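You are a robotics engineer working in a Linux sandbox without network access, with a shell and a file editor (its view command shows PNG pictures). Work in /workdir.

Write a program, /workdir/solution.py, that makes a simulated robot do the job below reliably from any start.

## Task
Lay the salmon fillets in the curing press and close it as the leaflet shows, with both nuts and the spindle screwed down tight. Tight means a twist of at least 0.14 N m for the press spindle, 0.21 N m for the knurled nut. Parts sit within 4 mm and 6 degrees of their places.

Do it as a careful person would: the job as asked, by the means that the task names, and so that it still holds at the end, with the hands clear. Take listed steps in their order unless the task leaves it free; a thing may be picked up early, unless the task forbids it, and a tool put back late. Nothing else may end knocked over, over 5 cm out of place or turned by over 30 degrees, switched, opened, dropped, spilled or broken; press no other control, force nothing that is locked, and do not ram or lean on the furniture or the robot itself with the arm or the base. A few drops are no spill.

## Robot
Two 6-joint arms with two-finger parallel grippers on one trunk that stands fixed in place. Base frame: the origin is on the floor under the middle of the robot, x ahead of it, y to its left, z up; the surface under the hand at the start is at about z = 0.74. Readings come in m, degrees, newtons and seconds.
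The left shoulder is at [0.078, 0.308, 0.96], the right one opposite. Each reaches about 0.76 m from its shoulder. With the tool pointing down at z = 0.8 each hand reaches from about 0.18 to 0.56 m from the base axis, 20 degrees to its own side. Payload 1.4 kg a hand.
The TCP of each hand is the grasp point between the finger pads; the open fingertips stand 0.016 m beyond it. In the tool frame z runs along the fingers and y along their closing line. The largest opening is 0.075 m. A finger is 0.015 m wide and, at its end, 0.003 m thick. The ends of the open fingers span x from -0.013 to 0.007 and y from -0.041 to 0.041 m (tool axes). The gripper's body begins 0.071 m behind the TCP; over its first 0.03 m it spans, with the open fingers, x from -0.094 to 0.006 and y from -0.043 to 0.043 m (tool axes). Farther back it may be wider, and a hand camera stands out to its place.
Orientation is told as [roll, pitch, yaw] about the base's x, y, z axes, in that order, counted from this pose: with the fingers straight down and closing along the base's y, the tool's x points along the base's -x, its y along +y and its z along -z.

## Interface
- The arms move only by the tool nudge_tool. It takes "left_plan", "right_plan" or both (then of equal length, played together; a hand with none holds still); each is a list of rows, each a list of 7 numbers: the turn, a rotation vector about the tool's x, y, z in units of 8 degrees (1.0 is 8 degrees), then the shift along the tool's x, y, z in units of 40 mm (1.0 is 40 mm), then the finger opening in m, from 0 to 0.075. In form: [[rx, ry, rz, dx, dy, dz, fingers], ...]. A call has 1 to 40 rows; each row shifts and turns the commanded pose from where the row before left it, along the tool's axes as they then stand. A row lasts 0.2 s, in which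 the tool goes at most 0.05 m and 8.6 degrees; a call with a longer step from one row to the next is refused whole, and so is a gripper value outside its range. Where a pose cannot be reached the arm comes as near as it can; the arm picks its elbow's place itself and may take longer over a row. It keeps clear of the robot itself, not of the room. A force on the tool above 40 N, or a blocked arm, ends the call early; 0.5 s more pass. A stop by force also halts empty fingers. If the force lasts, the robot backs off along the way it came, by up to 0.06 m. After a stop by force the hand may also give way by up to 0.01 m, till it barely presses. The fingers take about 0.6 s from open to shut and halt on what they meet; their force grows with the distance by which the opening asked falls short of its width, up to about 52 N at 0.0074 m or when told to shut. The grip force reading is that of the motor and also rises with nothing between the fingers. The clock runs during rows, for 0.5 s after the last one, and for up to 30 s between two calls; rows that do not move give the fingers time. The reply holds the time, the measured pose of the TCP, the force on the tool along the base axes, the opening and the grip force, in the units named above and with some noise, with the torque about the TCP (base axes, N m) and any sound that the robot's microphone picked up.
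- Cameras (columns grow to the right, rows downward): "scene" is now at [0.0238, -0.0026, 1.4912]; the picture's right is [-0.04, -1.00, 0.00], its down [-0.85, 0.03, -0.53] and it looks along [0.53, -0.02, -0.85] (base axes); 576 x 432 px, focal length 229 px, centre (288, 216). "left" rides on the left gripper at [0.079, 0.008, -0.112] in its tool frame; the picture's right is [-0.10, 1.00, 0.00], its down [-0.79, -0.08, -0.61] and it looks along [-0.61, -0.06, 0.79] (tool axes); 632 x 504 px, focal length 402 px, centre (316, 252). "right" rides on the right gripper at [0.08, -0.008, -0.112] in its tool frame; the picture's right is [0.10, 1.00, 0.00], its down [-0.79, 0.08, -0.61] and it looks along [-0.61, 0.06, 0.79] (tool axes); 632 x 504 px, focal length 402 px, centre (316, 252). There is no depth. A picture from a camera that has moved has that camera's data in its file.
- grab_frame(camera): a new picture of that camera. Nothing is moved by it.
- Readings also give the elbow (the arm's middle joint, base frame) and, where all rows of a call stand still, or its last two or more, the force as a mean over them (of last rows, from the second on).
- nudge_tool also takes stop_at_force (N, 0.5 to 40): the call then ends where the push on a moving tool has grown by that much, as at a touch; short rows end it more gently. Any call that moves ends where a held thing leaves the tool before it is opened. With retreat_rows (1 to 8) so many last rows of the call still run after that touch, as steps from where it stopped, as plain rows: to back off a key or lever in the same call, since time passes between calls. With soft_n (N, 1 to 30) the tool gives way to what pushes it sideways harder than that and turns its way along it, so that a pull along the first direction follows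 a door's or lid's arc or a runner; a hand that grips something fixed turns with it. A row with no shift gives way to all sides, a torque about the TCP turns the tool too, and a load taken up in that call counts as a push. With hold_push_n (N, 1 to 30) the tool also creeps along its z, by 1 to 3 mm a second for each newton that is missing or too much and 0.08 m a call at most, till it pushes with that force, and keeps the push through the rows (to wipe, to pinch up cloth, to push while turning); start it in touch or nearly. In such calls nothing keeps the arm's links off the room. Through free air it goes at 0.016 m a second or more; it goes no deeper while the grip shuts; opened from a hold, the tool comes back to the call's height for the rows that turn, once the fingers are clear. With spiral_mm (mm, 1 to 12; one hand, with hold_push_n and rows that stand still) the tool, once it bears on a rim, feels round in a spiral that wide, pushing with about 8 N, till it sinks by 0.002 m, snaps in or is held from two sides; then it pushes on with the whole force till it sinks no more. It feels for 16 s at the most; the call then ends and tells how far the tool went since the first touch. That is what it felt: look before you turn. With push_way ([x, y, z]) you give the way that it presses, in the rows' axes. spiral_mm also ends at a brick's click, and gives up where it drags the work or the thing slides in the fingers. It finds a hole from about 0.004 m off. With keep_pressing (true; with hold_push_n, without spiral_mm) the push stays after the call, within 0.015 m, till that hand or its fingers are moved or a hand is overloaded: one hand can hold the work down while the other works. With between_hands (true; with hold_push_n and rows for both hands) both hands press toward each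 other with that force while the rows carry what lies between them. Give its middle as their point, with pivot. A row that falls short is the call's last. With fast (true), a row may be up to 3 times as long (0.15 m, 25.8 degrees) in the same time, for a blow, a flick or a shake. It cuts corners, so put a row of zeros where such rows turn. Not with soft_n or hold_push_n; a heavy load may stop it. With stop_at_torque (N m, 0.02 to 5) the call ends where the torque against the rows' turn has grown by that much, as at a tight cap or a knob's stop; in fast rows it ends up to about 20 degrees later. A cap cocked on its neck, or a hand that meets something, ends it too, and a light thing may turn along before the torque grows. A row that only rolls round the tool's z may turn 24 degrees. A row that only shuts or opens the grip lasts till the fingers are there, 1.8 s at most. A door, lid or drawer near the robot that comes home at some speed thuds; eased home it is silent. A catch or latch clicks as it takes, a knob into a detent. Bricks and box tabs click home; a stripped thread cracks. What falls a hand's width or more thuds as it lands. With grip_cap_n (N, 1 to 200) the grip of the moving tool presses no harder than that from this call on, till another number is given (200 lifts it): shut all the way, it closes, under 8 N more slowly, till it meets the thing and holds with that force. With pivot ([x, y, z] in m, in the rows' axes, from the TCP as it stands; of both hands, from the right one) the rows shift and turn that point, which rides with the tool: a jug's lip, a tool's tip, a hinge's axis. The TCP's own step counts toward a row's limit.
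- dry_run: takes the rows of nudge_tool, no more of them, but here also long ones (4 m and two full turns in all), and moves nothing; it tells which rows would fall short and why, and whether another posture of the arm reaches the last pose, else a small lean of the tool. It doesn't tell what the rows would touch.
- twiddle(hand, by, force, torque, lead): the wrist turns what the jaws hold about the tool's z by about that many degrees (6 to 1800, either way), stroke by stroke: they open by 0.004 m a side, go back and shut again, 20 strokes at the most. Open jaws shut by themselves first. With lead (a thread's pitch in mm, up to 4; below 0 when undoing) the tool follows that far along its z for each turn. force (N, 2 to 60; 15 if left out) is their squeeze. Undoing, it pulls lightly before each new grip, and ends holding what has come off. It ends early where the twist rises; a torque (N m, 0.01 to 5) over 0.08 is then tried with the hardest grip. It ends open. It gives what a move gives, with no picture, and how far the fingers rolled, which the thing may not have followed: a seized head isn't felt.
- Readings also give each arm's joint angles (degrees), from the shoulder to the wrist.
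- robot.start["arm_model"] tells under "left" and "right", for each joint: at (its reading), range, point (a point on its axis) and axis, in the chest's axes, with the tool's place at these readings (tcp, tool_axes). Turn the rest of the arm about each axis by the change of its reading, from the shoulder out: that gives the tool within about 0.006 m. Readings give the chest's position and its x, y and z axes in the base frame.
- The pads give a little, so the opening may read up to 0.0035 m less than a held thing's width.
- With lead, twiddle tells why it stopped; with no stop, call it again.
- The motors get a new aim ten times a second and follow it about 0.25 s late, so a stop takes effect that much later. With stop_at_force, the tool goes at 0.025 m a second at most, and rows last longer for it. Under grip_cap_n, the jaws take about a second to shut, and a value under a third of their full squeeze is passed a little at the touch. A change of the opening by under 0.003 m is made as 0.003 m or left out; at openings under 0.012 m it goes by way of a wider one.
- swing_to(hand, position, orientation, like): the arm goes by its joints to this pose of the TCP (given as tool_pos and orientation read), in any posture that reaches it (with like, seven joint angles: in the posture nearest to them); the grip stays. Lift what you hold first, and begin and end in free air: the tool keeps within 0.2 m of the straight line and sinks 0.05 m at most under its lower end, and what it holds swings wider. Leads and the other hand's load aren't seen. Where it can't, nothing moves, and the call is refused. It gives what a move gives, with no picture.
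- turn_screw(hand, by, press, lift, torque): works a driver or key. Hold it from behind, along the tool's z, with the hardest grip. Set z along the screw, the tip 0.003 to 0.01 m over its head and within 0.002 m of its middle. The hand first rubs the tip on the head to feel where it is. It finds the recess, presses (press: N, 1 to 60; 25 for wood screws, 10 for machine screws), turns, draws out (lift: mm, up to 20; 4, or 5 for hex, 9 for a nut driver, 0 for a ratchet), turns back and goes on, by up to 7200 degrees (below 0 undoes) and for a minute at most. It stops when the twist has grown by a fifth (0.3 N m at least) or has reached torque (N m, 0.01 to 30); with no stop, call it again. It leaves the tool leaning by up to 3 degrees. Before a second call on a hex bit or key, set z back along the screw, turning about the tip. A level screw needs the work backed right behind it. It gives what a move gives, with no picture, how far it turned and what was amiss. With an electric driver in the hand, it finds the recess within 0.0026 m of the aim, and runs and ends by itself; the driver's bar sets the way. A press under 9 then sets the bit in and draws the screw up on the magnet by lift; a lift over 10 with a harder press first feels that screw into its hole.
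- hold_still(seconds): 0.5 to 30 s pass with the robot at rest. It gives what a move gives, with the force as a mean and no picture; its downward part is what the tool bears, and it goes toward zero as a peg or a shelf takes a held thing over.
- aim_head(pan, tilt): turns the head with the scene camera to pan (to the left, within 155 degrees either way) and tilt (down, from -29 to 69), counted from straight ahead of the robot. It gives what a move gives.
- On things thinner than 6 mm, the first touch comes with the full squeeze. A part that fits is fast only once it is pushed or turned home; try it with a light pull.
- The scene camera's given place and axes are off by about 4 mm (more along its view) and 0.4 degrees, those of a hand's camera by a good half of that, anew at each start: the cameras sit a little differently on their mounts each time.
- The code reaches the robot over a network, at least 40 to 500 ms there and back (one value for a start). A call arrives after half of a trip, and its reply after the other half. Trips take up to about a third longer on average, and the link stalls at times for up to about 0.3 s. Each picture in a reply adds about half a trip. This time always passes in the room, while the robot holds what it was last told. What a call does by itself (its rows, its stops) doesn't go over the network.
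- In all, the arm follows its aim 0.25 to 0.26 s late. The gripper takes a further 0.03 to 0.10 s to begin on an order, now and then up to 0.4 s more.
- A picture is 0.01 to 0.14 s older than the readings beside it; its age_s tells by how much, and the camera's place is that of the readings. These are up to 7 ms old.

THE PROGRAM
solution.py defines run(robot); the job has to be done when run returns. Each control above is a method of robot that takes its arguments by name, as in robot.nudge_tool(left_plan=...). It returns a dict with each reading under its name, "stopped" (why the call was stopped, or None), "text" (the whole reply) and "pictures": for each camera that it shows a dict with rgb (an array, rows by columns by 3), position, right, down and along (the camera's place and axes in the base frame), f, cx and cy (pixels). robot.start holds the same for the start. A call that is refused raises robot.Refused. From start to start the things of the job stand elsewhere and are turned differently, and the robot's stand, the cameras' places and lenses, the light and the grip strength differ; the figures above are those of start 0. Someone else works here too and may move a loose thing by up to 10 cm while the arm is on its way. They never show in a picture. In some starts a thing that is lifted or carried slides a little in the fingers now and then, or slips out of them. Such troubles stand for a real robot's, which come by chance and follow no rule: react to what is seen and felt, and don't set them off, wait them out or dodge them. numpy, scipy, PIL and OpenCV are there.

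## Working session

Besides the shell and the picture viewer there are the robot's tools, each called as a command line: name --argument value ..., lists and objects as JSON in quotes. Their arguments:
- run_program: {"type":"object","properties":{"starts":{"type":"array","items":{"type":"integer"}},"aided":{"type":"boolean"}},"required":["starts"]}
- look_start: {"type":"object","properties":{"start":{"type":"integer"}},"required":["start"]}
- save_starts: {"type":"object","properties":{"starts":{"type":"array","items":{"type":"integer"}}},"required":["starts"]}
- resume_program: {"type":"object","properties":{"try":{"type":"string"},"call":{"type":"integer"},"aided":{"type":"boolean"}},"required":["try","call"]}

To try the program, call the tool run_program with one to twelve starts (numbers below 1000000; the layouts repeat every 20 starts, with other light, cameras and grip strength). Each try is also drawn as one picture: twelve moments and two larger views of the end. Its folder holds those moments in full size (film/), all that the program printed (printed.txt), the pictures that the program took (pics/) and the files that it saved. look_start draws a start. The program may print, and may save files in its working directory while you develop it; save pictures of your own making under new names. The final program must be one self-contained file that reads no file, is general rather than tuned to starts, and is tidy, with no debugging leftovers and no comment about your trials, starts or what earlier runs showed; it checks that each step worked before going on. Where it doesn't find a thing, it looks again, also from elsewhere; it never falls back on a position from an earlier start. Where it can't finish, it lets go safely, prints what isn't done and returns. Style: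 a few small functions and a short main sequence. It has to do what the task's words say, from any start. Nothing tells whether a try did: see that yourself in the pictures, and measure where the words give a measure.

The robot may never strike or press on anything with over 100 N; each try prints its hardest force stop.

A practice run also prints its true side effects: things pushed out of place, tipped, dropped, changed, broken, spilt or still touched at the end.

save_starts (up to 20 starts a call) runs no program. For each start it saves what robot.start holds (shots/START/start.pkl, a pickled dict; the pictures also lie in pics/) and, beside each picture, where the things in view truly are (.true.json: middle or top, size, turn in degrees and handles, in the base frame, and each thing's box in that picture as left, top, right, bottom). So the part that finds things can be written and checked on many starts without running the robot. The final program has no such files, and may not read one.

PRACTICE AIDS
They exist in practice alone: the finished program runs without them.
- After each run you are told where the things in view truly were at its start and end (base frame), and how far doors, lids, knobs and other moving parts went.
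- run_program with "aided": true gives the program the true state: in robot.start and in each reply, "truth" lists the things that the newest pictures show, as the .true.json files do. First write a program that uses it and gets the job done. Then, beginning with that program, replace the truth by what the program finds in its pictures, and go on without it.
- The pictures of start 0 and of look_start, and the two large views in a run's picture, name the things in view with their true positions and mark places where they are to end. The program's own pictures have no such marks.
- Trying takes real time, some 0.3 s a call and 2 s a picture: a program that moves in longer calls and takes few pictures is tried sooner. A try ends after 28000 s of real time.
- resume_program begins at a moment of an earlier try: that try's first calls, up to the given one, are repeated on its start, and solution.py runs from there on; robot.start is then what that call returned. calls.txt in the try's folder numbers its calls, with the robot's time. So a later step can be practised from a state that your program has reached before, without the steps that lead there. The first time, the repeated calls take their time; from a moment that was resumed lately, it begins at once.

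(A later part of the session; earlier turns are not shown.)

```bash
cd /workdir && cat src/a_geom.py src/b_see.py
```

```text
"""Packs the curing press as its leaflet shows and screws it down.

Every part has a small solid model. Its outline is fitted in the pictures, and one Kalman filter keeps the
parts' poses together with the arms' own errors. Grips and paths are chosen by reach and clearance.
Poses are 4x4 matrices in the base frame, lengths are metres (mm in the tables) and angles degrees.
"""
import collections
import functools
import itertools

import cv2
import numpy as np
from numpy.linalg import inv, norm, solve
from scipy.spatial.transform import Rotation

TABLE = .74
UP = np.array([0, 0, 1.])
DOWNWARD = np.diag([-1., 1., -1., 1.])


class Trouble(Exception):
    """A step did not work."""


# ---------------------------------------------------------------- poses

def frame(R=np.eye(3), p=(0, 0, 0)):
    T = np.eye(4)
    T[:3, :3], T[:3, 3] = R, p
    return T


def shift(x=0., y=0., z=0.):
    return frame(p=(x, y, z))


def spin(axis, degrees):
    T = np.eye(4)
    i, j = {'x': (1, 2), 'y': (2, 0), 'z': (0, 1)}[axis]
    T[i, i] = T[j, j] = np.cos(np.radians(degrees))
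    T[j, i] = np.sin(np.radians(degrees))
    T[i, j] = -T[j, i]
    return T


def twist(x):
    """The pose for a shift x[:3] and a rotation vector x[3:] in radians."""
    return frame(cv2.Rodrigues(np.array(x[3:], float))[0], x[:3])


def untwist(T):
    return np.r_[T[:3, 3], Rotation.from_matrix(T[:3, :3]).as_rotvec()]


def adjoint(T):
    R = T[:3, :3]
    return np.block([[R, np.cross(T[:3, 3], R.T).T], [0 * R, R]])


def apply(T, points):
    return np.asarray(points) @ T[:3, :3].T + T[:3, 3]


def heading(v):
    return np.degrees(np.arctan2(v[1], v[0]))


def wrap(degrees, period=360):
    return (degrees + period / 2) % period - period / 2


def lean(T):
    return np.degrees(np.arccos(np.clip(T[2, 2], -1, 1)))


def level(T, z):
    """T set flat at the height z."""
    return shift(T[0, 3], T[1, 3], z) @ spin('z', heading(T[:3, 0]))


def between(A, B, steps):
    """Even steps from A, left out, to B."""
    x = untwist(inv(A) @ B)
    return [A @ twist(x * i / steps) for i in range(1, steps + 1)]


def hand_pose(p, azimuth, tilt, roll=0.):
    """The tool at p, leaning from straight down by tilt toward the azimuth, and rolled about itself."""
    return shift(*p) @ spin('z', azimuth) @ spin('y', -tilt) @ spin('z', roll) @ DOWNWARD


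def spread(mm, degrees):
    """Standard deviations of a pose."""
    return np.r_[np.ones(3) * mm / 1000, np.radians(np.ones(3) * degrees)]


# ---------------------------------------------------------------- models of the parts

def slab(a, b, z0, z1, marks, r=0., x=0., y=0.):
    """An a by b prism with corners rounded by r. Its marks: s solid, t top rim, b bottom rim, v sides,
    h rim of a hole, o only the outline shows, r all edges are rounded by r, k six lobes."""
    return np.array([x, y, a / 2, b / 2, r, z0, z1]) / 1000, marks


def drum(d, z0, z1, marks, x=0., y=0.):
    return slab(d, d, z0, z1, marks, d / 2, x, y)


def contour(x, y, a, b, r):
    arc = np.linspace(0, np.pi / 2, 8 if r else 1)
    corners = np.array([[1, 1], [-1, 1], [-1, -1], [1, -1]]) * [a - r, b - r] + [x, y]
    points = np.vstack([c + r * np.c_[np.cos(arc + k * np.pi / 2), np.sin(arc + k * np.pi / 2)]
                        for k, c in enumerate(corners)])
    return points[norm(points - np.roll(points, 1, 0), axis=1) > 1e-6]


def edges_of(size, marks):
    """Rows of point, direction, the two faces' normals, whether it shows only as an outline, and its radius."""
    x, y, a, b, r, z0, z1 = size
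    radius = r if 'r' in marks else 0.
    ring = contour(x, y, a - radius, b - radius, r - radius)
    if 'k' in marks:
        ring *= 1 + .07 * np.cos(6 * np.arctan2(ring[:, 1:], ring[:, :1]))
    z0, z1 = z0 + radius, z1 - radius
    sides = np.roll(ring, -1, 0) - ring
    normals = np.c_[sides[:, 1], -sides[:, 0], 0 * sides[:, 0]] / norm(sides, axis=1)[:, None]
    lines = []
    for p, side, n, before in zip(ring, sides, normals, np.roll(normals, 1, 0)):
        if 't' in marks or 'h' in marks:
            lines.append((np.r_[p, z1], np.r_[side, 0], UP, UP if 'h' in marks else n, 'o' in marks))
        if 'b' in marks:
            lines.append((np.r_[p, z0], np.r_[side, 0], -UP, n, 'o' in marks))
        if 'v' in marks:
            lines.append((np.r_[p, z0], UP * (z1 - z0), before, n, r > 0))
    return [np.r_[p + d * (i + .5) / count, d / norm(d), n1, n2, smooth, radius]
            for p, d, n1, n2, smooth in lines for count in [max(1, round(norm(d) / .002))] for i in range(count)]


def faces_of(size):
    """The planes that bound a solid, with a sphere round it."""
    x, y, a, b, r, z0, z1 = size
    angles = np.arange(0, 2 * np.pi, np.pi / (10 if r else 2))
    n = np.c_[np.cos(angles), np.sin(angles), 0 * angles]
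    offsets = n[:, :2] @ [x, y] + abs(n[:, :2]) @ [a - r, b - r] + r
    return (np.vstack([n, UP, -UP]), np.r_[offsets, z1, -z0],
            np.array([x, y, (z0 + z1) / 2]), norm([a, b, (z1 - z0) / 2]))


def skin_of(size, step):
    """Points on a solid's top, bottom and sides."""
    x, y, a, b, r, z0, z1 = size
    axes = [np.linspace(lo, hi, 2 + int((hi - lo) / step)) for lo, hi in ((-a, a), (-b, b), (z0, z1))]
    points = np.array(list(itertools.product(*axes)))
    points = points[(abs(points[:, 0]) == a) | (abs(points[:, 1]) == b) | np.isin(points[:, 2], (z0, z1))]
    core = np.clip(points[:, :2], [r - a, r - b], [a - r, b - r])
    out = points[:, :2] - core
    points[:, :2] = core + out * np.minimum(1, r / (norm(out, axis=1, keepdims=True) + 1e-9)) + [x, y]
    return points


class Kind:
    """A sort of part: its colour, its model and how rough that is (mm), the turn after which it looks the
    same (0 if round), and the ways in which it can lie on the table."""

    def __init__(self, name, colour, pieces, period=180, rough=.15, rests=(np.eye(4),)):
        self.name, self.colour, self.period, self.rough, self.rests = name, colour, period, rough, rests
        self.body, self.pieces = pieces[0][0], pieces
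        self.height, self.bears = max(size[6] for size, _ in pieces), self.body[2] > .04
        self.edges = np.array([row for piece in pieces for row in edges_of(*piece)])
        self.solids = np.array([size for size, marks in pieces if 's' in marks])
        self.faces = [faces_of(size) for size in self.solids]
        self.radius = max(norm(centre) + r for _, _, centre, r in self.faces)
        self.skin = np.vstack([skin_of(size, max(.01, self.radius / 15)) for size in self.solids])
        self.box = (self.skin.max(0) + self.skin.min(0)) / 2, np.ptp(self.skin, axis=0) / 2

    def stances(self):
        """The poses in which it may lie at a spot."""
        step = np.clip(.7 / self.radius, 4, 15)
        return [spin('z', turn) @ rest for rest in self.rests
                for turn in np.arange(0, 360 if lean(rest) else self.period or 1, step)
                if self is not LEAFLET or abs(wrap(turn)) < 15]

    def distance(self, points):
        """Signed distance of points in the part's frame from the part."""
        x, y, a, b, r, z0, z1 = self.solids.T[:, :, None]
        dx, dy = abs(points[:, 0] - x) - a + r, abs(points[:, 1] - y) - b + r
        flat = np.hypot(np.maximum(dx, 0), np.maximum(dy, 0)) + np.minimum(np.maximum(dx, dy), 0) - r
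        dz = np.maximum(points[:, 2] - z1, z0 - points[:, 2])
        return (np.hypot(np.maximum(flat, 0), np.maximum(dz, 0)) + np.minimum(np.maximum(flat, dz), 0)).min(0)

    def hides(self, eye, points):
        """Which points the part hides from the eye, all in the part's frame."""
        hidden = np.zeros(len(points), bool)
        length = norm(points - eye, axis=1)
        rays = (points - eye) / length[:, None]
        for normals, offsets, centre, radius in self.faces:
            k = np.flatnonzero(norm(centre - eye) ** 2 - (rays @ (centre - eye)) ** 2 < radius ** 2)
            slope = rays[k] @ normals.T + 1e-12
            t = (offsets - .0003 - normals @ eye) / slope
            enter, leave = np.where(slope < 0, t, 0).max(1), np.where(slope > 0, t, 9).min(1)
            hidden[k] |= enter < np.minimum(leave, length[k] - .0005)
        return hidden


ENDS = (-1, 1)
STUD_X = 118
BASE = Kind('press base', 'wood', [
    slab(280, 150, 4.5, 22.5, 'stbv'),
    *(drum(17.6, 22.5, 128.3, 'stbv', s * STUD_X) for s in ENDS),
    *(drum(7.7, 128.3, 163, 'sv', s * STUD_X) for s in ENDS),
    *(drum(7, 22.5, 29.5, 'sbv', s * x, y) for s in ENDS for x, y in ((97.6, 0), (60, 64.6), (60, -64.6)))])
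DISH = Kind('curing dish', 'blue', [
    slab(184, 118, 0, 36, 'tbv', 11), slab(179, 113, 0, 36, 'h', 8.5), slab(184, 118, 0, 2.5, 's', 11),
    *(slab(174, 2.5, 0, 36, 's', y=s * 57.75) for s in ENDS),
    *(slab(2.5, 108, 0, 36, 's', x=s * 90.75) for s in ENDS)])
RACK = Kind('drain rack', 'white', [
    slab(172, 106, 0, 8.3, 'st'), *(slab(5, 79, 0, 8.3, 'h', x=16 * i) for i in range(-4, 5)),
    *(slab(3, 32, 8.3, 58, 'stv', x=s * 84.2) for s in ENDS)])
SACHET = Kind('juniper sachet', 'linen', [slab(69.5, 22, 0, 18.5, 'stbvor', 7.5)], rough=.6)
FILLET = Kind('salmon fillet', 'salmon', [slab(94, 47, 0, 26, 'stbvor', 4)], rough=.8)
LEMON = Kind('lemon slice', 'yellow', [drum(42, 0, 9.8, 'stbv')], 0, .3)
CUCUMBER = Kind('cucumber slice', 'green', [drum(40.5, 0, 9.8, 'stbv')], 0, .3)
PLATE = Kind('press plate', 'white', [slab(156, 104, 0, 7, 'stbv'), drum(27.5, 7, 26, 'stbv')])
CAP = Kind('thrust cap', 'steel', [drum(37.2, 0, 14.5, 'stbv')], 0)
BEAM = Kind('press beam', 'wood', [
    slab(272, 38, 0, 20, 'stbv'), drum(12, 0, 20, 'h'), *(drum(8.5, 0, 20, 'h', s * STUD_X) for s in ENDS)])
COLLAR = Kind('collar', 'red', [drum(28, 0, 9, 'stbv'), drum(8.3, 0, 9, 'h')], 0)
NUT = Kind('knurled nut', 'brass', [drum(30, 0, 16, 'stbv'), drum(8, 0, 16, 'h')], 0)
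LYING = shift(-.06, 0, .0058) @ spin('y', 74)
SPINDLE = Kind('press spindle', 'black', [
    drum(45, 61, 74, 'stbvok'), drum(20, 52, 61, 'sbvo'), drum(11.6, 0, 52, 'sbvo')], 60, .4, (LYING, np.eye(4)))
BLOCK = Kind('spindle block', 'wood', [slab(60, 60, 0, 34, 'stbv'), drum(13, 0, 34, 'h')], 90)
BOARD = Kind('cutting board', 'blue salmon yellow green', [slab(260, 126, 0, 8, 'st', 3)], rough=2)
LEAFLET = Kind('leaflet', 'white', [slab(297, 420, -4, 0, 'st', x=148.5)], 360, 6, (shift(z=.004) @ spin('y', -60),))


# ---------------------------------------------------------------- what is believed, and how surely

class Belief:
    """The joint covariance of everything that is estimated. Each node corrects itself by a slice of the state."""

    def __init__(self):
        self.nodes, self.cov = [], np.zeros((0, 0))

    def add(self, node, sigma):
        node.at = np.arange(len(sigma)) + len(self.cov)
        self.cov = np.pad(self.cov, (0, len(sigma)))
        self.nodes.append(node)
        self.loosen(node.at, sigma)

    def loosen(self, at, sigma, keep=0.):
        """Keeps only a share of what is known about these states."""
        self.cov[at] *= keep
        self.cov[:, at] *= keep
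        self.cov[at, at] += (1 - keep ** 2) * np.square(sigma)

    def reset(self, node, sigma, axes=np.eye(3)):
        """Forgets what was known of a pose; its doubt is now sigma along these axes."""
        self.loosen(node.at, np.zeros(6))
        A = adjoint(frame(axes))
        self.cov[np.ix_(node.at, node.at)] = A @ np.diag(sigma ** 2) @ A.T

    def widen(self, node, sigma):
        self.cov[node.at, node.at] += sigma ** 2

    def fuse(self, H, info, evidence):
        gain = self.cov @ H.T @ inv(np.eye(6) + info @ H @ self.cov @ H.T)
        step = gain @ evidence
        for node in self.nodes:
            node.correct(step[node.at])
        self.cov -= gain @ info @ H @ self.cov
        self.cov = (self.cov + self.cov.T) / 2


class Thing:
    """A part. While an arm holds it, its place counts from that arm's tool."""

    def __init__(self, kind, place):
        self.kind, self.place, self.holder, self.placed = kind, place, None, kind is BASE

    @property
    def loose(self):
        return not self.holder and not self.placed

    @property
    def pose(self):
        return self.holder.tool @ self.place if self.holder else self.place

    def correct(self, step):
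        self.place = self.place @ twist(step)


class Head:
    """The scene camera."""
    SIGMA = spread((4, 4, 7), .4)

    def __init__(self, belief):
        self.name, self.error, self.told, self.white = 'scene', np.zeros(6), np.eye(4), None
        belief.add(self, self.SIGMA)

    @property
    def camera(self):
        return self.told @ twist(self.error)

    def take_place(self, told):
        self.told = told

    def sensitivity(self):
        return adjoint(self.camera)

    def correct(self, step):
        self.error += step


# ---------------------------------------------------------------- pictures

class View:
    """A picture, with the arm or head that took it."""

    def __init__(self, picture, owner):
        self.rgb, self.owner, self.tints = picture['rgb'], owner, None
        self.f, self.centre = picture['f'], np.array([picture['cx'], picture['cy']]) - .5
        U, _, V = np.linalg.svd(np.c_[picture['right'], picture['down'], picture['along']])
        owner.take_place(frame(U @ V, picture['position']))
        smooth = cv2.GaussianBlur(self.rgb.astype(np.float32) + 25, (0, 0), .8)
        grey = smooth.mean(2, keepdims=True)
        self.image = grey + 2 * (smooth - grey)
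        gx, gy = (cv2.Sobel(self.image, cv2.CV_32F, *o, scale=.125) / grey for o in ((1, 0), (0, 1)))
        xx, xy, yy = (gx * gx).mean(2), (gx * gy).mean(2), (gy * gy).mean(2)
        size = np.sqrt(xx + yy) + 1e-6
        self.grain = np.dstack([xx - yy, 2 * xy]) / (size * (size + .03))[..., None]
        self.free = np.pad(np.ones(np.array(grey.shape[:2]) - 6, np.uint8), 3)

    def pixels(self, points):
        """Where points in the camera's frame show."""
        return points[..., :2] / np.maximum(points[..., 2:], .01) * self.f + self.centre

    def project(self, points):
        """Where points of the room show."""
        return self.pixels(apply(inv(self.owner.camera), points))

    def sample(self, image, pixels):
        x, y = (np.clip(np.round(pixels[..., i]).astype(int), 0, image.shape[1 - i] - 1) for i in (0, 1))
        return image[y, x]

    def cover(self, points):
        """Masks a convex body, given in the camera's frame."""
        hull = cv2.convexHull(np.round(self.pixels(points)).astype(np.int32))
        cv2.fillConvexPoly(self.free, hull, 0)
        cv2.polylines(self.free, [hull], True, 0, 6)

    def blank(self, image, things):
        """The image with the hand and these things wiped out."""
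        image = image * self.free
        for thing in things:
            local = apply(inv(self.owner.camera) @ thing.pose, skin_of(thing.kind.body, .02))
            if (local[:, 2] > .03).any():
                cv2.fillConvexPoly(image, cv2.convexHull(self.pixels(local[local[:, 2] > .03]).round().astype(np.int32)), 0)
        return image

    def visible(self, points, things):
        """Which points of the room are in plain view."""
        camera = self.owner.camera
        local = apply(inv(camera), points)
        k = np.flatnonzero((local[:, 2] > .03) & (self.sample(self.free, self.pixels(local)) > 0))
        for thing in things:
            if len(k):
                back = inv(thing.pose)
                k = k[~thing.kind.hides(apply(back, camera[:3, 3]), apply(back, points[k]))]
        return k

    def outline(self, thing, things):
        """The thing's edge points in view and their directions, in its own frame."""
        pose, rows = thing.pose, thing.kind.edges
        C = inv(self.owner.camera) @ pose
        points, along, n1, n2 = (rows[:, i:i + 3] for i in (0, 3, 6, 9))
        rays = inv(C)[:3, 3] - points
        first, second = (rays * n1).sum(1) > 0, (rays * n2).sum(1) > 0
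        out = np.cross(along, rays)
        out *= (np.sign((out * (n1 + n2)).sum(1)) / (norm(out, axis=1) + 1e-9))[:, None]
        points = points + out * rows[:, 13:]
        k = np.flatnonzero(np.where(rows[:, 12] > 0, first != second, first | second))
        cells = np.round(self.pixels(apply(C, points[k])) / 2.5).astype(int) @ [1, 9999]
        k = k[np.unique(cells, return_index=True)[1]]
        if thing.kind is SPINDLE:
            k = k[~thing.kind.hides(inv(C)[:3, 3], (points + .0025 * out - rays)[k])]
        k = k[self.visible(apply(pose, points[k]), [t for t in things if t is not thing or not rows[0, 12]])]
        return points[k], along[k]

    def trace(self, points, along, C):
        """Pixels, normals, and how the edges move along their normals as the thing shifts and turns."""
        local = apply(C, points)
        pixels = self.pixels(local)
        tangent = self.pixels(local + 1e-4 * along @ C[:3, :3].T) - pixels
        n = tangent[:, ::-1] * [1, -1] / (norm(tangent, axis=1, keepdims=True) + 1e-9)
        g = self.f / local[:, 2:] * np.c_[n, -(n * local[:, :2]).sum(1) / local[:, 2]] @ C[:3, :3]
        return pixels, n, np.c_[g, np.cross(points, g)]

    def edges(self, pixels, n, reach):
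        """The offset along n to the likeliest edge, and its contrast."""
        d = np.arange(-reach - 1, reach + 1.01, .5)
        line = pixels[:, None] + n[:, None] * d[:, None]
        profile = sum(cv2.remap(self.image, (line + o * n[:, None, ::-1] * [1, -1]).astype(np.float32), None,
                                cv2.INTER_LINEAR, borderMode=cv2.BORDER_REPLICATE) for o in (-1, 0, 1))
        slope = np.sqrt(((profile[:, 2:] - profile[:, :-2]) ** 2).mean(2))
        peak = (slope[:, 1:-1] >= slope[:, 2:]) & (slope[:, 1:-1] > slope[:, :-2])
        contrast = peak * slope[:, 1:-1] / profile[:, 2:-2].mean(2)
        i, j = np.arange(len(n)), (np.sqrt(contrast) * np.exp(-(d[2:-2] / reach) ** 2)).argmax(1)
        a, b, c = slope[i, j], slope[i, j + 1], slope[i, j + 2]
        offset = d[j + 2] + .25 * (a - c) / np.minimum(a - 2 * b + c, -1e-9) * peak[i, j]
        return offset, contrast[i, j] * self.sample(self.free, pixels)

    def slide(self, points, along, C, cov, reach):
        """Tries likely poses and shifts in the picture; gives the pixels where the outline lies best on edges."""
        grain = cv2.GaussianBlur(self.grain * self.free[..., None], (0, 0), .8 + reach / 40)
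        grain = np.pad(grain, ((reach, reach), (reach, reach), (0, 0)))
        middle = self.pixels(apply(C, points)).mean(0)
        far = np.hypot(*np.ogrid[-reach:reach + 1, -reach:reach + 1]) / reach
        draws = np.random.default_rng(0).multivariate_normal(np.zeros(6), cov, min(reach, 40), check_valid='ignore')
        best = (-np.inf, None)
        for error in [np.zeros(6), *draws]:
            pixels, n, _ = self.trace(points, along, C @ twist(error))
            pixels += middle - pixels.mean(0)
            k = np.flatnonzero(self.sample(self.free, pixels))[::1 + len(n) // 150]
            score = np.zeros(far.shape)
            for (x, y), (a, b) in zip(np.round(pixels[k]).astype(int), n[k]):
                score += grain[y:y + 2 * reach + 1, x:x + 2 * reach + 1] @ np.float32([a * a - b * b, 2 * a * b])
            score = score / (len(k) + 1) - .06 * far ** 2
            if score.max() > best[0]:
                best = score.max(), pixels + np.unravel_index(score.argmax(), score.shape)[::-1] - reach
        return best[1]

    def fit(self, points, along, C, cov):
        """Fits an outline whose pose C is off by cov. Gives the error of C, the fit's information matrix and
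        evidence vector, and the share of the outline that lies on edges."""
        prior, error = inv(cov), np.zeros(6)
        J = self.trace(points, along, C)[2]
        doubt = np.sqrt(((J @ cov) * J).sum(1).max())
        if doubt > 1.2:
            goal = self.slide(points, along, C, cov, int(min(3 * doubt + 2, 90)))
            for _ in range(3):
                pixels, n, J = self.trace(points, along, C @ twist(error))
                error += solve(J.T @ J + prior, J.T @ ((goal - pixels) * n).sum(1) - prior @ error)
        for reach in (8, 8, 6, 5, 4, 3, 3, 2, 2)[0 if doubt > 12 else 3 if doubt > 3 else 5:]:
            pixels, n, J = self.trace(points, along, C @ twist(error))
            offset, contrast = self.edges(pixels, n, reach)
            weight = np.minimum(contrast / .06, 1) ** 2 / (1 + (offset / (.4 * reach)) ** 2) ** 2
            info = J.T @ (J * weight[:, None])
            evidence = J.T @ (weight * offset) + info @ error
            error = solve(info + prior, evidence)
        return error, info, evidence, np.mean(np.minimum(contrast / .03, 1) ** 2 * (abs(offset) < 1.2))
```

```bash
cd /workdir && cat src/c_arm.py src/d_world.py src/e_move.py
```

```text
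# ---------------------------------------------------------------- the arms

JOINT_RANGE = np.array([[-148, -88, 2, -88, 2, -118.], [173, 118, 175, 88, 178, 118.]])
MOUNTS = {'left': twist([.08, .0089, -.1116, -.4961, -.5473, 1.6017]),
          'right': twist([.0798, -.0078, -.1115, -.5331, -.4835, 1.4154])}
OPEN = .075
FINGER_Z = np.array([16, 12, 6, 0, -8, -20, -32, -44, -56, -71.])
FINGER_THICK = np.array([2.75, 3.5, 4.5, 5.6, 6.9, 11.2, 16.3, 21.2, 25.8, 30])
FINGER_BACK = np.array([-3, -7.6, -13.4, -18.5, -25.5, -36.3, -47.5, -58, -72, -92])


def finger(width, side):
    """The four corners of each section of a finger, in the tool's frame."""
    inner = .15 + np.maximum(0, -FINGER_Z) * .065
    corners = ((6.8, FINGER_THICK), (6.8, inner), (FINGER_BACK, inner), (FINGER_BACK, .7 * inner + .3 * FINGER_THICK))
    return np.stack([np.c_[x + 0 * y, side * (y + 500 * width), FINGER_Z] for x, y in corners], 1) / 1000


class Chain:
    """An arm's kinematics, with the errors between what its motors read and where its hand is:
    joint offsets, sag under its weight, a shift and turn of the whole arm, and a rest that fades as it moves."""
    REST = spread(.7, .17)
    SIGMA = np.r_[np.radians([.7, .7, .7, 3, 3, 3]), np.radians([.1, .15, .7, 1]), spread(9, .6), REST]

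    def __init__(self, name, belief):
        belief.add(self, self.SIGMA)
        self.belief, self.name, self.side, self.white = belief, name, 1 if name == 'left' else -1, None
        self.error, self.mount = np.zeros(len(self.SIGMA)), MOUNTS[name]
        self.shoulder = np.array([.06, .3 * self.side, .96])
        self.q = np.zeros(6)

    def links(self, q):
        s = self.side
        steps = (shift(*self.shoulder) @ spin('z', -s * q[0]), shift(.02) @ spin('y', q[1]),
                 shift(z=.264) @ spin('y', q[2] - 90), shift(.245, 0, .06) @ spin('y', q[3] - 90),
                 shift(z=-.074) @ spin('x', s * (q[4] - 90)), spin('z', s * q[5]), shift(-.044, 0, -.1663) @ DOWNWARD)
        return np.array(list(itertools.accumulate(steps, np.matmul)))

    def axes(self, links):
        """Each joint's motion as a twist about the origin, in columns."""
        a = links[range(6), :3, [2, 1, 1, 1, 0, 2]] * np.array([-1, 1, 1, 1, 1, 1])[:, None]
        a[[0, 4, 5]] *= self.side
        return np.c_[np.cross(links[:6, :3, 3], a), a].T

    def solve(self, T):
        """The joint angles that read as T, and the reach to spare."""
        wrist = apply(T, [-.044, 0, -.1663]) - self.shoulder
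        azimuth = heading(wrist)
        M = spin('z', -azimuth) @ T @ DOWNWARD
        pitch, yaw, roll = np.arctan2(M[0, 2], M[2, 2]), -np.arcsin(M[1, 2]), np.arctan2(M[1, 0], M[1, 1])
        out, up = norm(wrist[:2]) - .02 + .074 * np.sin(pitch), wrist[2] + .074 * np.cos(pitch)
        upper, fore, span = .264, np.hypot(.245, .06), np.hypot(out, up)
        bend = np.arccos(np.clip((span ** 2 - upper ** 2 - fore ** 2) / (2 * upper * fore), -1, 1))
        q1 = np.arctan2(out, up) - np.arctan2(fore * np.sin(bend), upper + fore * np.cos(bend))
        q2 = bend + np.arctan2(.06, .245)
        q = np.degrees([0, q1, q2, pitch + np.pi - q1 - q2, np.pi / 2 + self.side * yaw, self.side * roll])
        q[0] = -self.side * azimuth
        return q, upper + fore - span

    def weight(self, q):
        """The torque of the arm's weight on the shoulder, elbow and first two wrist joints."""
        links = self.links(q)
        p = links[:, :3, 3]
        centres = np.array([(p[1] + p[2]) / 2, (p[2] + p[3]) / 2, (p[3] + p[4]) / 2, p[4] * .55 + p[6] * .45])
        forces = np.outer([1.3, 1, .45, 1.1], -9.8 * UP)
        loads = np.cumsum(np.c_[forces, np.cross(centres, forces)][::-1], 0)[::-1]
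        return (self.axes(links)[:, 1:5].T * loads).sum(1)

    def slack(self, q):
        return np.degrees(self.error[:6] + np.r_[0, self.error[6:10] * self.weight(q), 0])

    def stance(self):
        return shift(*self.shoulder) @ twist(self.error[10:16]) @ shift(*-self.shoulder)

    def true_pose(self, q):
        return self.stance() @ self.links(q + self.slack(q))[6] @ twist(self.error[16:])

    def joints(self, T):
        """The readings at which the tool truly is at T, or None if it cannot get there."""
        q, spare = self.solve(inv(self.stance()) @ T @ twist(-self.error[16:]))
        if spare < .002:
            return None
        q = q - self.slack(q - np.degrees(self.error[:6]))
        return q if q[2] > 22 and (q > JOINT_RANGE[0] + 2).all() and (q < JOINT_RANGE[1] - 2).all() else None

    @property
    def tool(self):
        return self.true_pose(self.q)

    @property
    def camera(self):
        return self.tool @ self.mount

    def take_place(self, told):
        self.q = self.solve(told @ inv(MOUNTS[self.name]))[0]

    def sensitivity(self):
        axes = self.axes(self.links(self.q + self.slack(self.q)))
        return np.c_[axes, axes[:, 1:5] * self.weight(self.q), adjoint(shift(*self.shoulder)), adjoint(self.tool)]

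    def correct(self, step):
        self.error += step

    def mask_hand(self, view, width):
        back = inv(self.mount)
        for side in ENDS:
            sections = apply(back, finger(width, side))
            for pair in zip(sections, sections[1:]):
                view.cover(np.vstack(pair))
        view.cover(apply(back, [(.006, y, z) for y in (-.1, .1) for z in (-.0625, -.13)]))

    def find_mount(self, view):
        """Where the camera truly sits, from the open fingers in its picture."""
        lines = [line for side in ENDS for f in [finger(OPEN, side)] for line in (f[:-1, 0], f[1:-2, 2], f[0, :2])]
        points = np.array([a + (b - a) * t for line in lines for a, b in zip(line, line[1:]) for t in np.arange(.06, 1, .125)])
        along = np.repeat([(b - a) / norm(b - a) for line in lines for a, b in zip(line, line[1:])], 8, 0)
        C = inv(MOUNTS[self.name])
        k = view.pixels(apply(C, points))[:, 1] < 365
        A = adjoint(MOUNTS[self.name])
        error, _, _, match = view.fit(points[k], along[k], C, A @ np.diag(spread(2.2, .1) ** 2) @ A.T)
        self.mount = inv(C @ twist(error))
        return match


# ---------------------------------------------------------------- finding and following the parts

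# Mean and spread of log(R/G), log(B/G) and log(G), counted from the table's grey.
COLOURS = {
    'table': ((0, -.01, -.1), (.03, .05, .3)), 'wood': ((.19, -.34, 0), (.05, .09, .35)),
    'blue': ((-.27, .6, -.5), (.15, .25, .5)), 'white': ((.015, -.07, .38), (.04, .05, .16)),
    'salmon': ((.7, -.78, -.35), (.2, .22, .4)), 'yellow': ((.1, -.8, .25), (.06, .25, .22)),
    'green': ((-.14, -.63, .2), (.09, .2, .45)), 'linen': ((.06, -.16, .15), (.04, .05, .17)),
    'red': ((.95, -.1, -.8), (.3, .2, .5)), 'black': ((0, -.05, -1.4), (.1, .12, .45)),
    'brass': ((.3, -1.05, -.35), (.12, .3, .45)), 'steel': ((.05, -.11, -.35), (.04, .07, .3))}
SLOPES = np.array([(s * np.cos(a), s * np.sin(a)) for s in np.arange(0, .45, .03) for a in np.arange(24) * np.pi / 12])


class World:
    """The parts as far as they are known, and a grid of places on the table."""

    def __init__(self):
        self.belief, self.things = Belief(), []
        self.grid = np.array([(x, y, TABLE) for x in np.arange(.2, .92, .004) for y in np.arange(-.7, .7, .004)])

    def of(self, kind):
        return [thing for thing in self.things if thing.kind is kind]

    def add(self, kind):
        thing = Thing(kind, shift(z=-1))
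        self.belief.add(thing, np.ones(6))
        return thing

    def forget(self, thing):
        self.things = [other for other in self.things if other is not thing]

    def find_table(self, view):
        """Cuts the grid down to the table's top."""
        grey = view.sample(self.tint(view, 'table'), view.project(self.grid)) > .5
        grey = cv2.erode(grey.reshape(len(np.unique(self.grid[:, 0])), -1).astype(np.uint8), np.ones((3, 3)))
        _, labels, stats, _ = cv2.connectedComponentsWithStats(grey)
        large = 1 + np.flatnonzero(stats[1:, cv2.CC_STAT_AREA] > .1 * stats[1:, cv2.CC_STAT_AREA].max())
        box = cv2.boxPoints(cv2.minAreaRect(cv2.findNonZero(np.isin(labels, large).astype(np.uint8))))
        self.grid = self.grid[cv2.fillConvexPoly(0 * grey, box.round().astype(np.int32), 1).ravel() > 0]

    def ground(self, points, without=None):
        """The height of whatever lies topmost at these places."""
        z = np.full(len(points), TABLE)
        for thing in self.things:
            if thing is not without and not thing.holder and lean(thing.pose) < 5 and thing.kind.bears:
                local = apply(inv(thing.pose), points)
                for x, y, a, b, _, _, top in thing.kind.solids[thing.kind.solids[:, 2:4].min(1) > .015]:
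                    inside = (abs(local[:, 0] - x) < a) & (abs(local[:, 1] - y) < b)
                    z[inside] = np.maximum(z[inside], thing.pose[2, 3] + top)
        return z

    def rested(self, thing, T):
        """The pose that the thing takes when it is let down at T, and whether the ground there is uneven."""
        if lean(T) > 45 or thing.kind.radius > .08:
            return T, False
        foot = apply(level(T, 0), skin_of(thing.kind.body * [1, 1, 1, 1, 1, 0, 0], .003))
        ground = self.ground(foot, thing)
        heights = (ground - SLOPES @ (foot - T[:3, 3])[:, :2].T).max(1)
        best = np.argmin(heights + .002 * norm(SLOPES, axis=1))
        tipped = twist([0, 0, 0, SLOPES[best, 1], -SLOPES[best, 0], 0])
        return shift(T[0, 3], T[1, 3], heights[best]) @ tipped @ spin('z', heading(T[:3, 0])), np.ptp(ground) > .003

    def lay(self, thing, T, mm, degrees):
        """Takes the thing to be lying at about T."""
        thing.place, uneven = self.rested(thing, T)
        z, tilt = (1.5, 6) if uneven else (1, 2) if lean(T) > 45 else (.5 if T[2, 3] > TABLE + .002 else .2, .25)
        self.belief.reset(thing, spread((mm, mm, z), (tilt, tilt, degrees)), thing.place[:3, :3].T)
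        if thing.kind is SPINDLE:
            self.belief.cov[thing.at[5], thing.at[5]] = .1

    def attach(self, thing, arm):
        """The thing is now between the fingers."""
        thing.place, thing.holder, arm.load = inv(arm.tool) @ thing.pose, arm, thing
        self.belief.reset(thing, spread((1.5, 2, 1.5), (2, 4, 3)), thing.place[:3, :3].T)

    def detach(self, thing):
        thing.place, thing.holder.load, thing.holder = thing.pose, None, None
        self.belief.reset(thing, spread((2, 2, 1.5), 2), thing.place[:3, :3].T)

    def coupling(self, view, thing):
        """How the thing's pose in the camera depends on the state."""
        H = np.zeros((6, len(self.belief.cov)))
        A = adjoint(inv(thing.pose))
        H[:, thing.at] = np.eye(6)
        H[:, view.owner.at] -= A @ view.owner.sensitivity()
        if thing.holder:
            H[:, thing.holder.at] += A @ thing.holder.sensitivity()
        return H

    def tint(self, view, colour):
        """Each pixel's likelihood of having that colour."""
        if view.tints is None:
            shade = np.log(cv2.GaussianBlur(view.rgb, (0, 0), .5).astype(np.float32) + 8)
            shade = shade @ np.float32([[1, 0, 0], [-1, -1, 1], [0, 1, 0]])
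            bare = self.grid[::23][(abs(self.grid[::23, :2] - [.56, 0]) < [.24, .45]).all(1)]
            bare = bare[view.visible(bare, self.things)]
            if view.owner.white is None or len(bare) > 250:
                view.owner.white = np.median(view.sample(shade, view.project(bare)), 0)
            odds = {name: (1 + (((shade - view.owner.white - np.float32(mean)) / np.float32(sd)) ** 2).sum(2) / 6) ** -5
                    for name, (mean, sd) in COLOURS.items()}
            total = sum(odds.values()) + .003
            view.tints = {name: p / total for name, p in odds.items()}
        return sum(view.tints[name] for name in colour.split())

    def match(self, view, thing):
        """Fits the thing in the view. Gives how well it fits, None if it is hidden, and the update called for."""
        points, along = view.outline(thing, self.things)
        if len(points) < 12:
            return None, None
        H, C = self.coupling(view, thing), inv(view.owner.camera) @ thing.pose
        error, info, evidence, share = view.fit(points, along, C, H @ self.belief.cov @ H.T + np.diag(spread(.1, .05) ** 2))
        ray = inv(C)[:3, 3]
        size = np.ptp(view.pixels(apply(C, points)), axis=0).max()
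        floor = np.diag((thing.kind.rough / 1000 / np.repeat([1, thing.kind.radius], 3)) ** 2)
        floor[:3, :3] += np.outer(ray, ray) * (.6 / size) ** 2
        damp = inv(np.eye(6) + info @ floor)
        return share, (H, damp @ info, damp @ evidence)

    def measure(self, view, thing, least=.55):
        """Updates the belief from the thing's outline, if that fits well enough. Gives how well."""
        share, update = self.match(view, thing)
        if share is not None and share > least:
            self.belief.fuse(*update)
        return share

    def review(self, view):
        """Measures the things in view, the plainest first. Gives how well each fits."""
        counts = {thing: len(view.outline(thing, self.things)[0]) / thing.kind.rough ** .5 for thing in self.things}
        shares = {thing: self.measure(view, thing) for thing in sorted(counts, key=counts.get)[::-1] if counts[thing]}
        return {thing: share for thing, share in shares.items() if share is not None}

    def places(self, view, thing, near):
        """Poses at which the picture has the thing's colour and not round it, best first."""
        kind = thing.kind
        grid = self.grid if near is None else self.grid[norm(self.grid[:, :2] - near[:2], axis=1) < .14]
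        grid = np.c_[grid[:, :2], self.ground(grid, thing)][::1 + 2 * (kind.radius > .08)]
        tint = view.blank(self.tint(view, kind.colour), [
            t for t in self.things if t is not thing and (t.kind.colour in kind.colour or t.kind is LEAFLET)])
        x, y, a, b, r, z0, z1 = kind.body
        z, gap = (z0 + z1) / 2, .005 + .4 * (z1 - z0)
        inner = np.random.default_rng(0).permutation(skin_of((x, y, .9 * a, .9 * b, .9 * r, z, z), a / 4))[:80]
        ring = skin_of((x, y, a + gap, b + gap, r + gap, z, z), a / 3)
        ring = np.unique(ring[kind.distance(ring) > .9 * gap], axis=0)
        found, stances = [], kind.stances()
        for T in stances:
            def seen(spots, points):
                return view.sample(tint, view.project(spots[:, None] + apply(T, points))).mean(1)
            spots = grid[seen(grid, inner[:6]) > .15]
            score = seen(spots, inner) - seen(spots, ring)
            for _ in range(1 + 6 // len(stances)):
                if score.max(initial=0) > .12:
                    spot = spots[score.argmax()]
                    found.append((score.max(), shift(*spot) @ T))
                    score[norm(spots - spot, axis=1) < .012] = 0
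        found.sort(key=lambda item: -item[0])
        return [item for item in found if item[0] > .5 * found[0][0]][:26 if kind is SPINDLE else 7]

    def find(self, view, thing, near=None, least=.4):
        """Searches the picture for the thing, anywhere or near a place."""
        before, trials = (thing.place, self.belief.cov.copy()), []
        for score, T in self.places(view, thing, near):
            self.lay(thing, T, 4, 5)
            share, update = self.match(view, thing)
            if share and share > least and score + 1.5 * share > 1.2:
                trials.append(((score + 1.5 * share - 1) * len(view.outline(thing, self.things)[0]) ** .5, T, update))
        if not trials:
            thing.place, self.belief.cov = before
            return False
        _, T, update = max(trials, key=lambda trial: trial[0])
        self.lay(thing, T, 30, 10)
        self.belief.fuse(*update)
        self.things += [thing] * (thing not in self.things)
        return True


# ---------------------------------------------------------------- moving the arms

class Arm(Chain):
    """An arm that goes to true poses. Its joints stick, so the aim leads each joint by its play."""
    PLAY = np.array([.04, .15, .1, .4, .35, .45])

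    def __init__(self, robot, name, belief):
        super().__init__(name, belief)
        self.robot, self.opening, self.load = robot, OPEN, None
        self.home = hand_pose((.22, .48 * self.side, 1.03), 48 * self.side, 10)
        self.read(robot.start)
        self.aim, self.way = self.q, np.zeros(6)

    def read(self, reply):
        R = Rotation.from_euler('xyz', reply[f'{self.name}_orientation'], degrees=True).as_matrix()
        self.q = self.solve(frame(R, reply[f'{self.name}_tool_pos']) @ DOWNWARD)[0]
        self.width = reply[f'{self.name}_width']

    def send(self, aims, **options):
        """Plays joint aims as rows. Gives the last reply."""
        before = self.q
        for first in range(0, len(aims), 40):
            poses = [self.links(q)[6] for q in (self.aim, *aims[first:first + 40])]
            rows = [[*np.degrees(x[3:]) / 8, *x[:3] / .04, self.opening]
                    for A, B in zip(poses, poses[1:]) for x in [untwist(inv(A) @ B)]]
            reply = self.robot.nudge_tool(**{f'{self.name}_plan': np.array(rows).tolist()}, **options)
            self.read(reply)
            self.aim = self.q if reply['stopped'] else aims[first:first + 40][-1]
            if reply['stopped']:
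                break
        keep = np.exp(-norm(self.q - before) / 40)
        self.error[16:] *= keep
        self.belief.loosen(self.at[16:], self.REST, keep)
        return reply

    def paced(self, path, steps, turn=7):
        """Joint aims from here along a path, a step (m, one for each leg) or a turn apart."""
        fine, cost = [self.q], [0]
        for goal, step in zip(path, np.broadcast_to(steps, len(path))):
            for q in np.linspace(fine[-1], goal, 2 + int(abs(goal - fine[-1]).max() / 3))[1:]:
                x = untwist(inv(self.links(fine[-1])[6]) @ self.links(q)[6])
                cost.append(cost[-1] + max(norm(x[:3]) / step, np.degrees(norm(x[3:])) / turn, 1e-6))
                fine.append(q)
        marks = np.linspace(0, cost[-1], int(cost[-1]) + 2)
        points = np.transpose([np.interp(marks, cost, column) for column in np.transpose(fine)])
        aims = []
        for change, q in zip(np.diff(points, axis=0), points[1:]):
            self.way = np.where(abs(change) > .02, np.sign(change), self.way)
            aims.append(q + self.PLAY * self.way)
        return aims

    def follow(self, path, steps, free=True, rest=3):
        """Goes along a path of joint angles and comes to rest; where it is free, the aim is reckoned anew."""
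        aims = self.paced(path, steps)
        reply = self.send(aims + aims[-1:] * rest)
        if reply['stopped'] and 'short' not in reply['stopped']:
            raise Trouble(f'the {self.name} arm was stopped: {reply["stopped"]}')
        if free and not reply['stopped']:
            self.aim = self.q + self.PLAY * self.way

    def line(self, goal):
        """The joint angles along a straight line to a pose."""
        x = untwist(inv(self.tool) @ goal)
        path = [self.joints(T) for T in between(self.tool, goal, 1 + int(max(norm(x[:3]) / .01, norm(x[3:]) / .1)))]
        if path[-1] is None:
            raise Trouble(f'the {self.name} arm cannot reach that far')
        return [q for q in path if q is not None]

    def glide(self, goal, step=.012, free=True):
        self.follow(self.line(goal), step, free)

    def trim(self, goal, point, within):
        """Brings a point of the hand to where it is with the tool at the goal. The three large joints stick
        least, so they do it alone unless the hand is turned too far."""
        for _ in range(4):
            p = apply(self.tool, point)
            miss, turned = apply(goal, point) - p, np.degrees(norm(untwist(inv(self.tool) @ goal)[3:]))
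            if norm(miss) < within and turned < 1:
                return
            axes = self.sensitivity()[:, :3]
            J = axes[:3] + np.cross(axes[3:].T, p).T
            change = np.degrees(solve(J.T @ J + 1e-4 * np.eye(3), J.T @ miss))
            self.follow(self.line(goal) if turned > 1 or abs(change).max() > 1.5 else [self.q + np.r_[change, 0, 0, 0]], .01)

    def jaws(self, opening, **options):
        self.opening = float(min(opening, OPEN))
        return self.send([self.aim] * 2, **options)

    def view(self):
        view = View(self.robot.grab_frame(camera=self.name)['pictures'][self.name], self)
        self.mask_hand(view, self.width)
        return view
```

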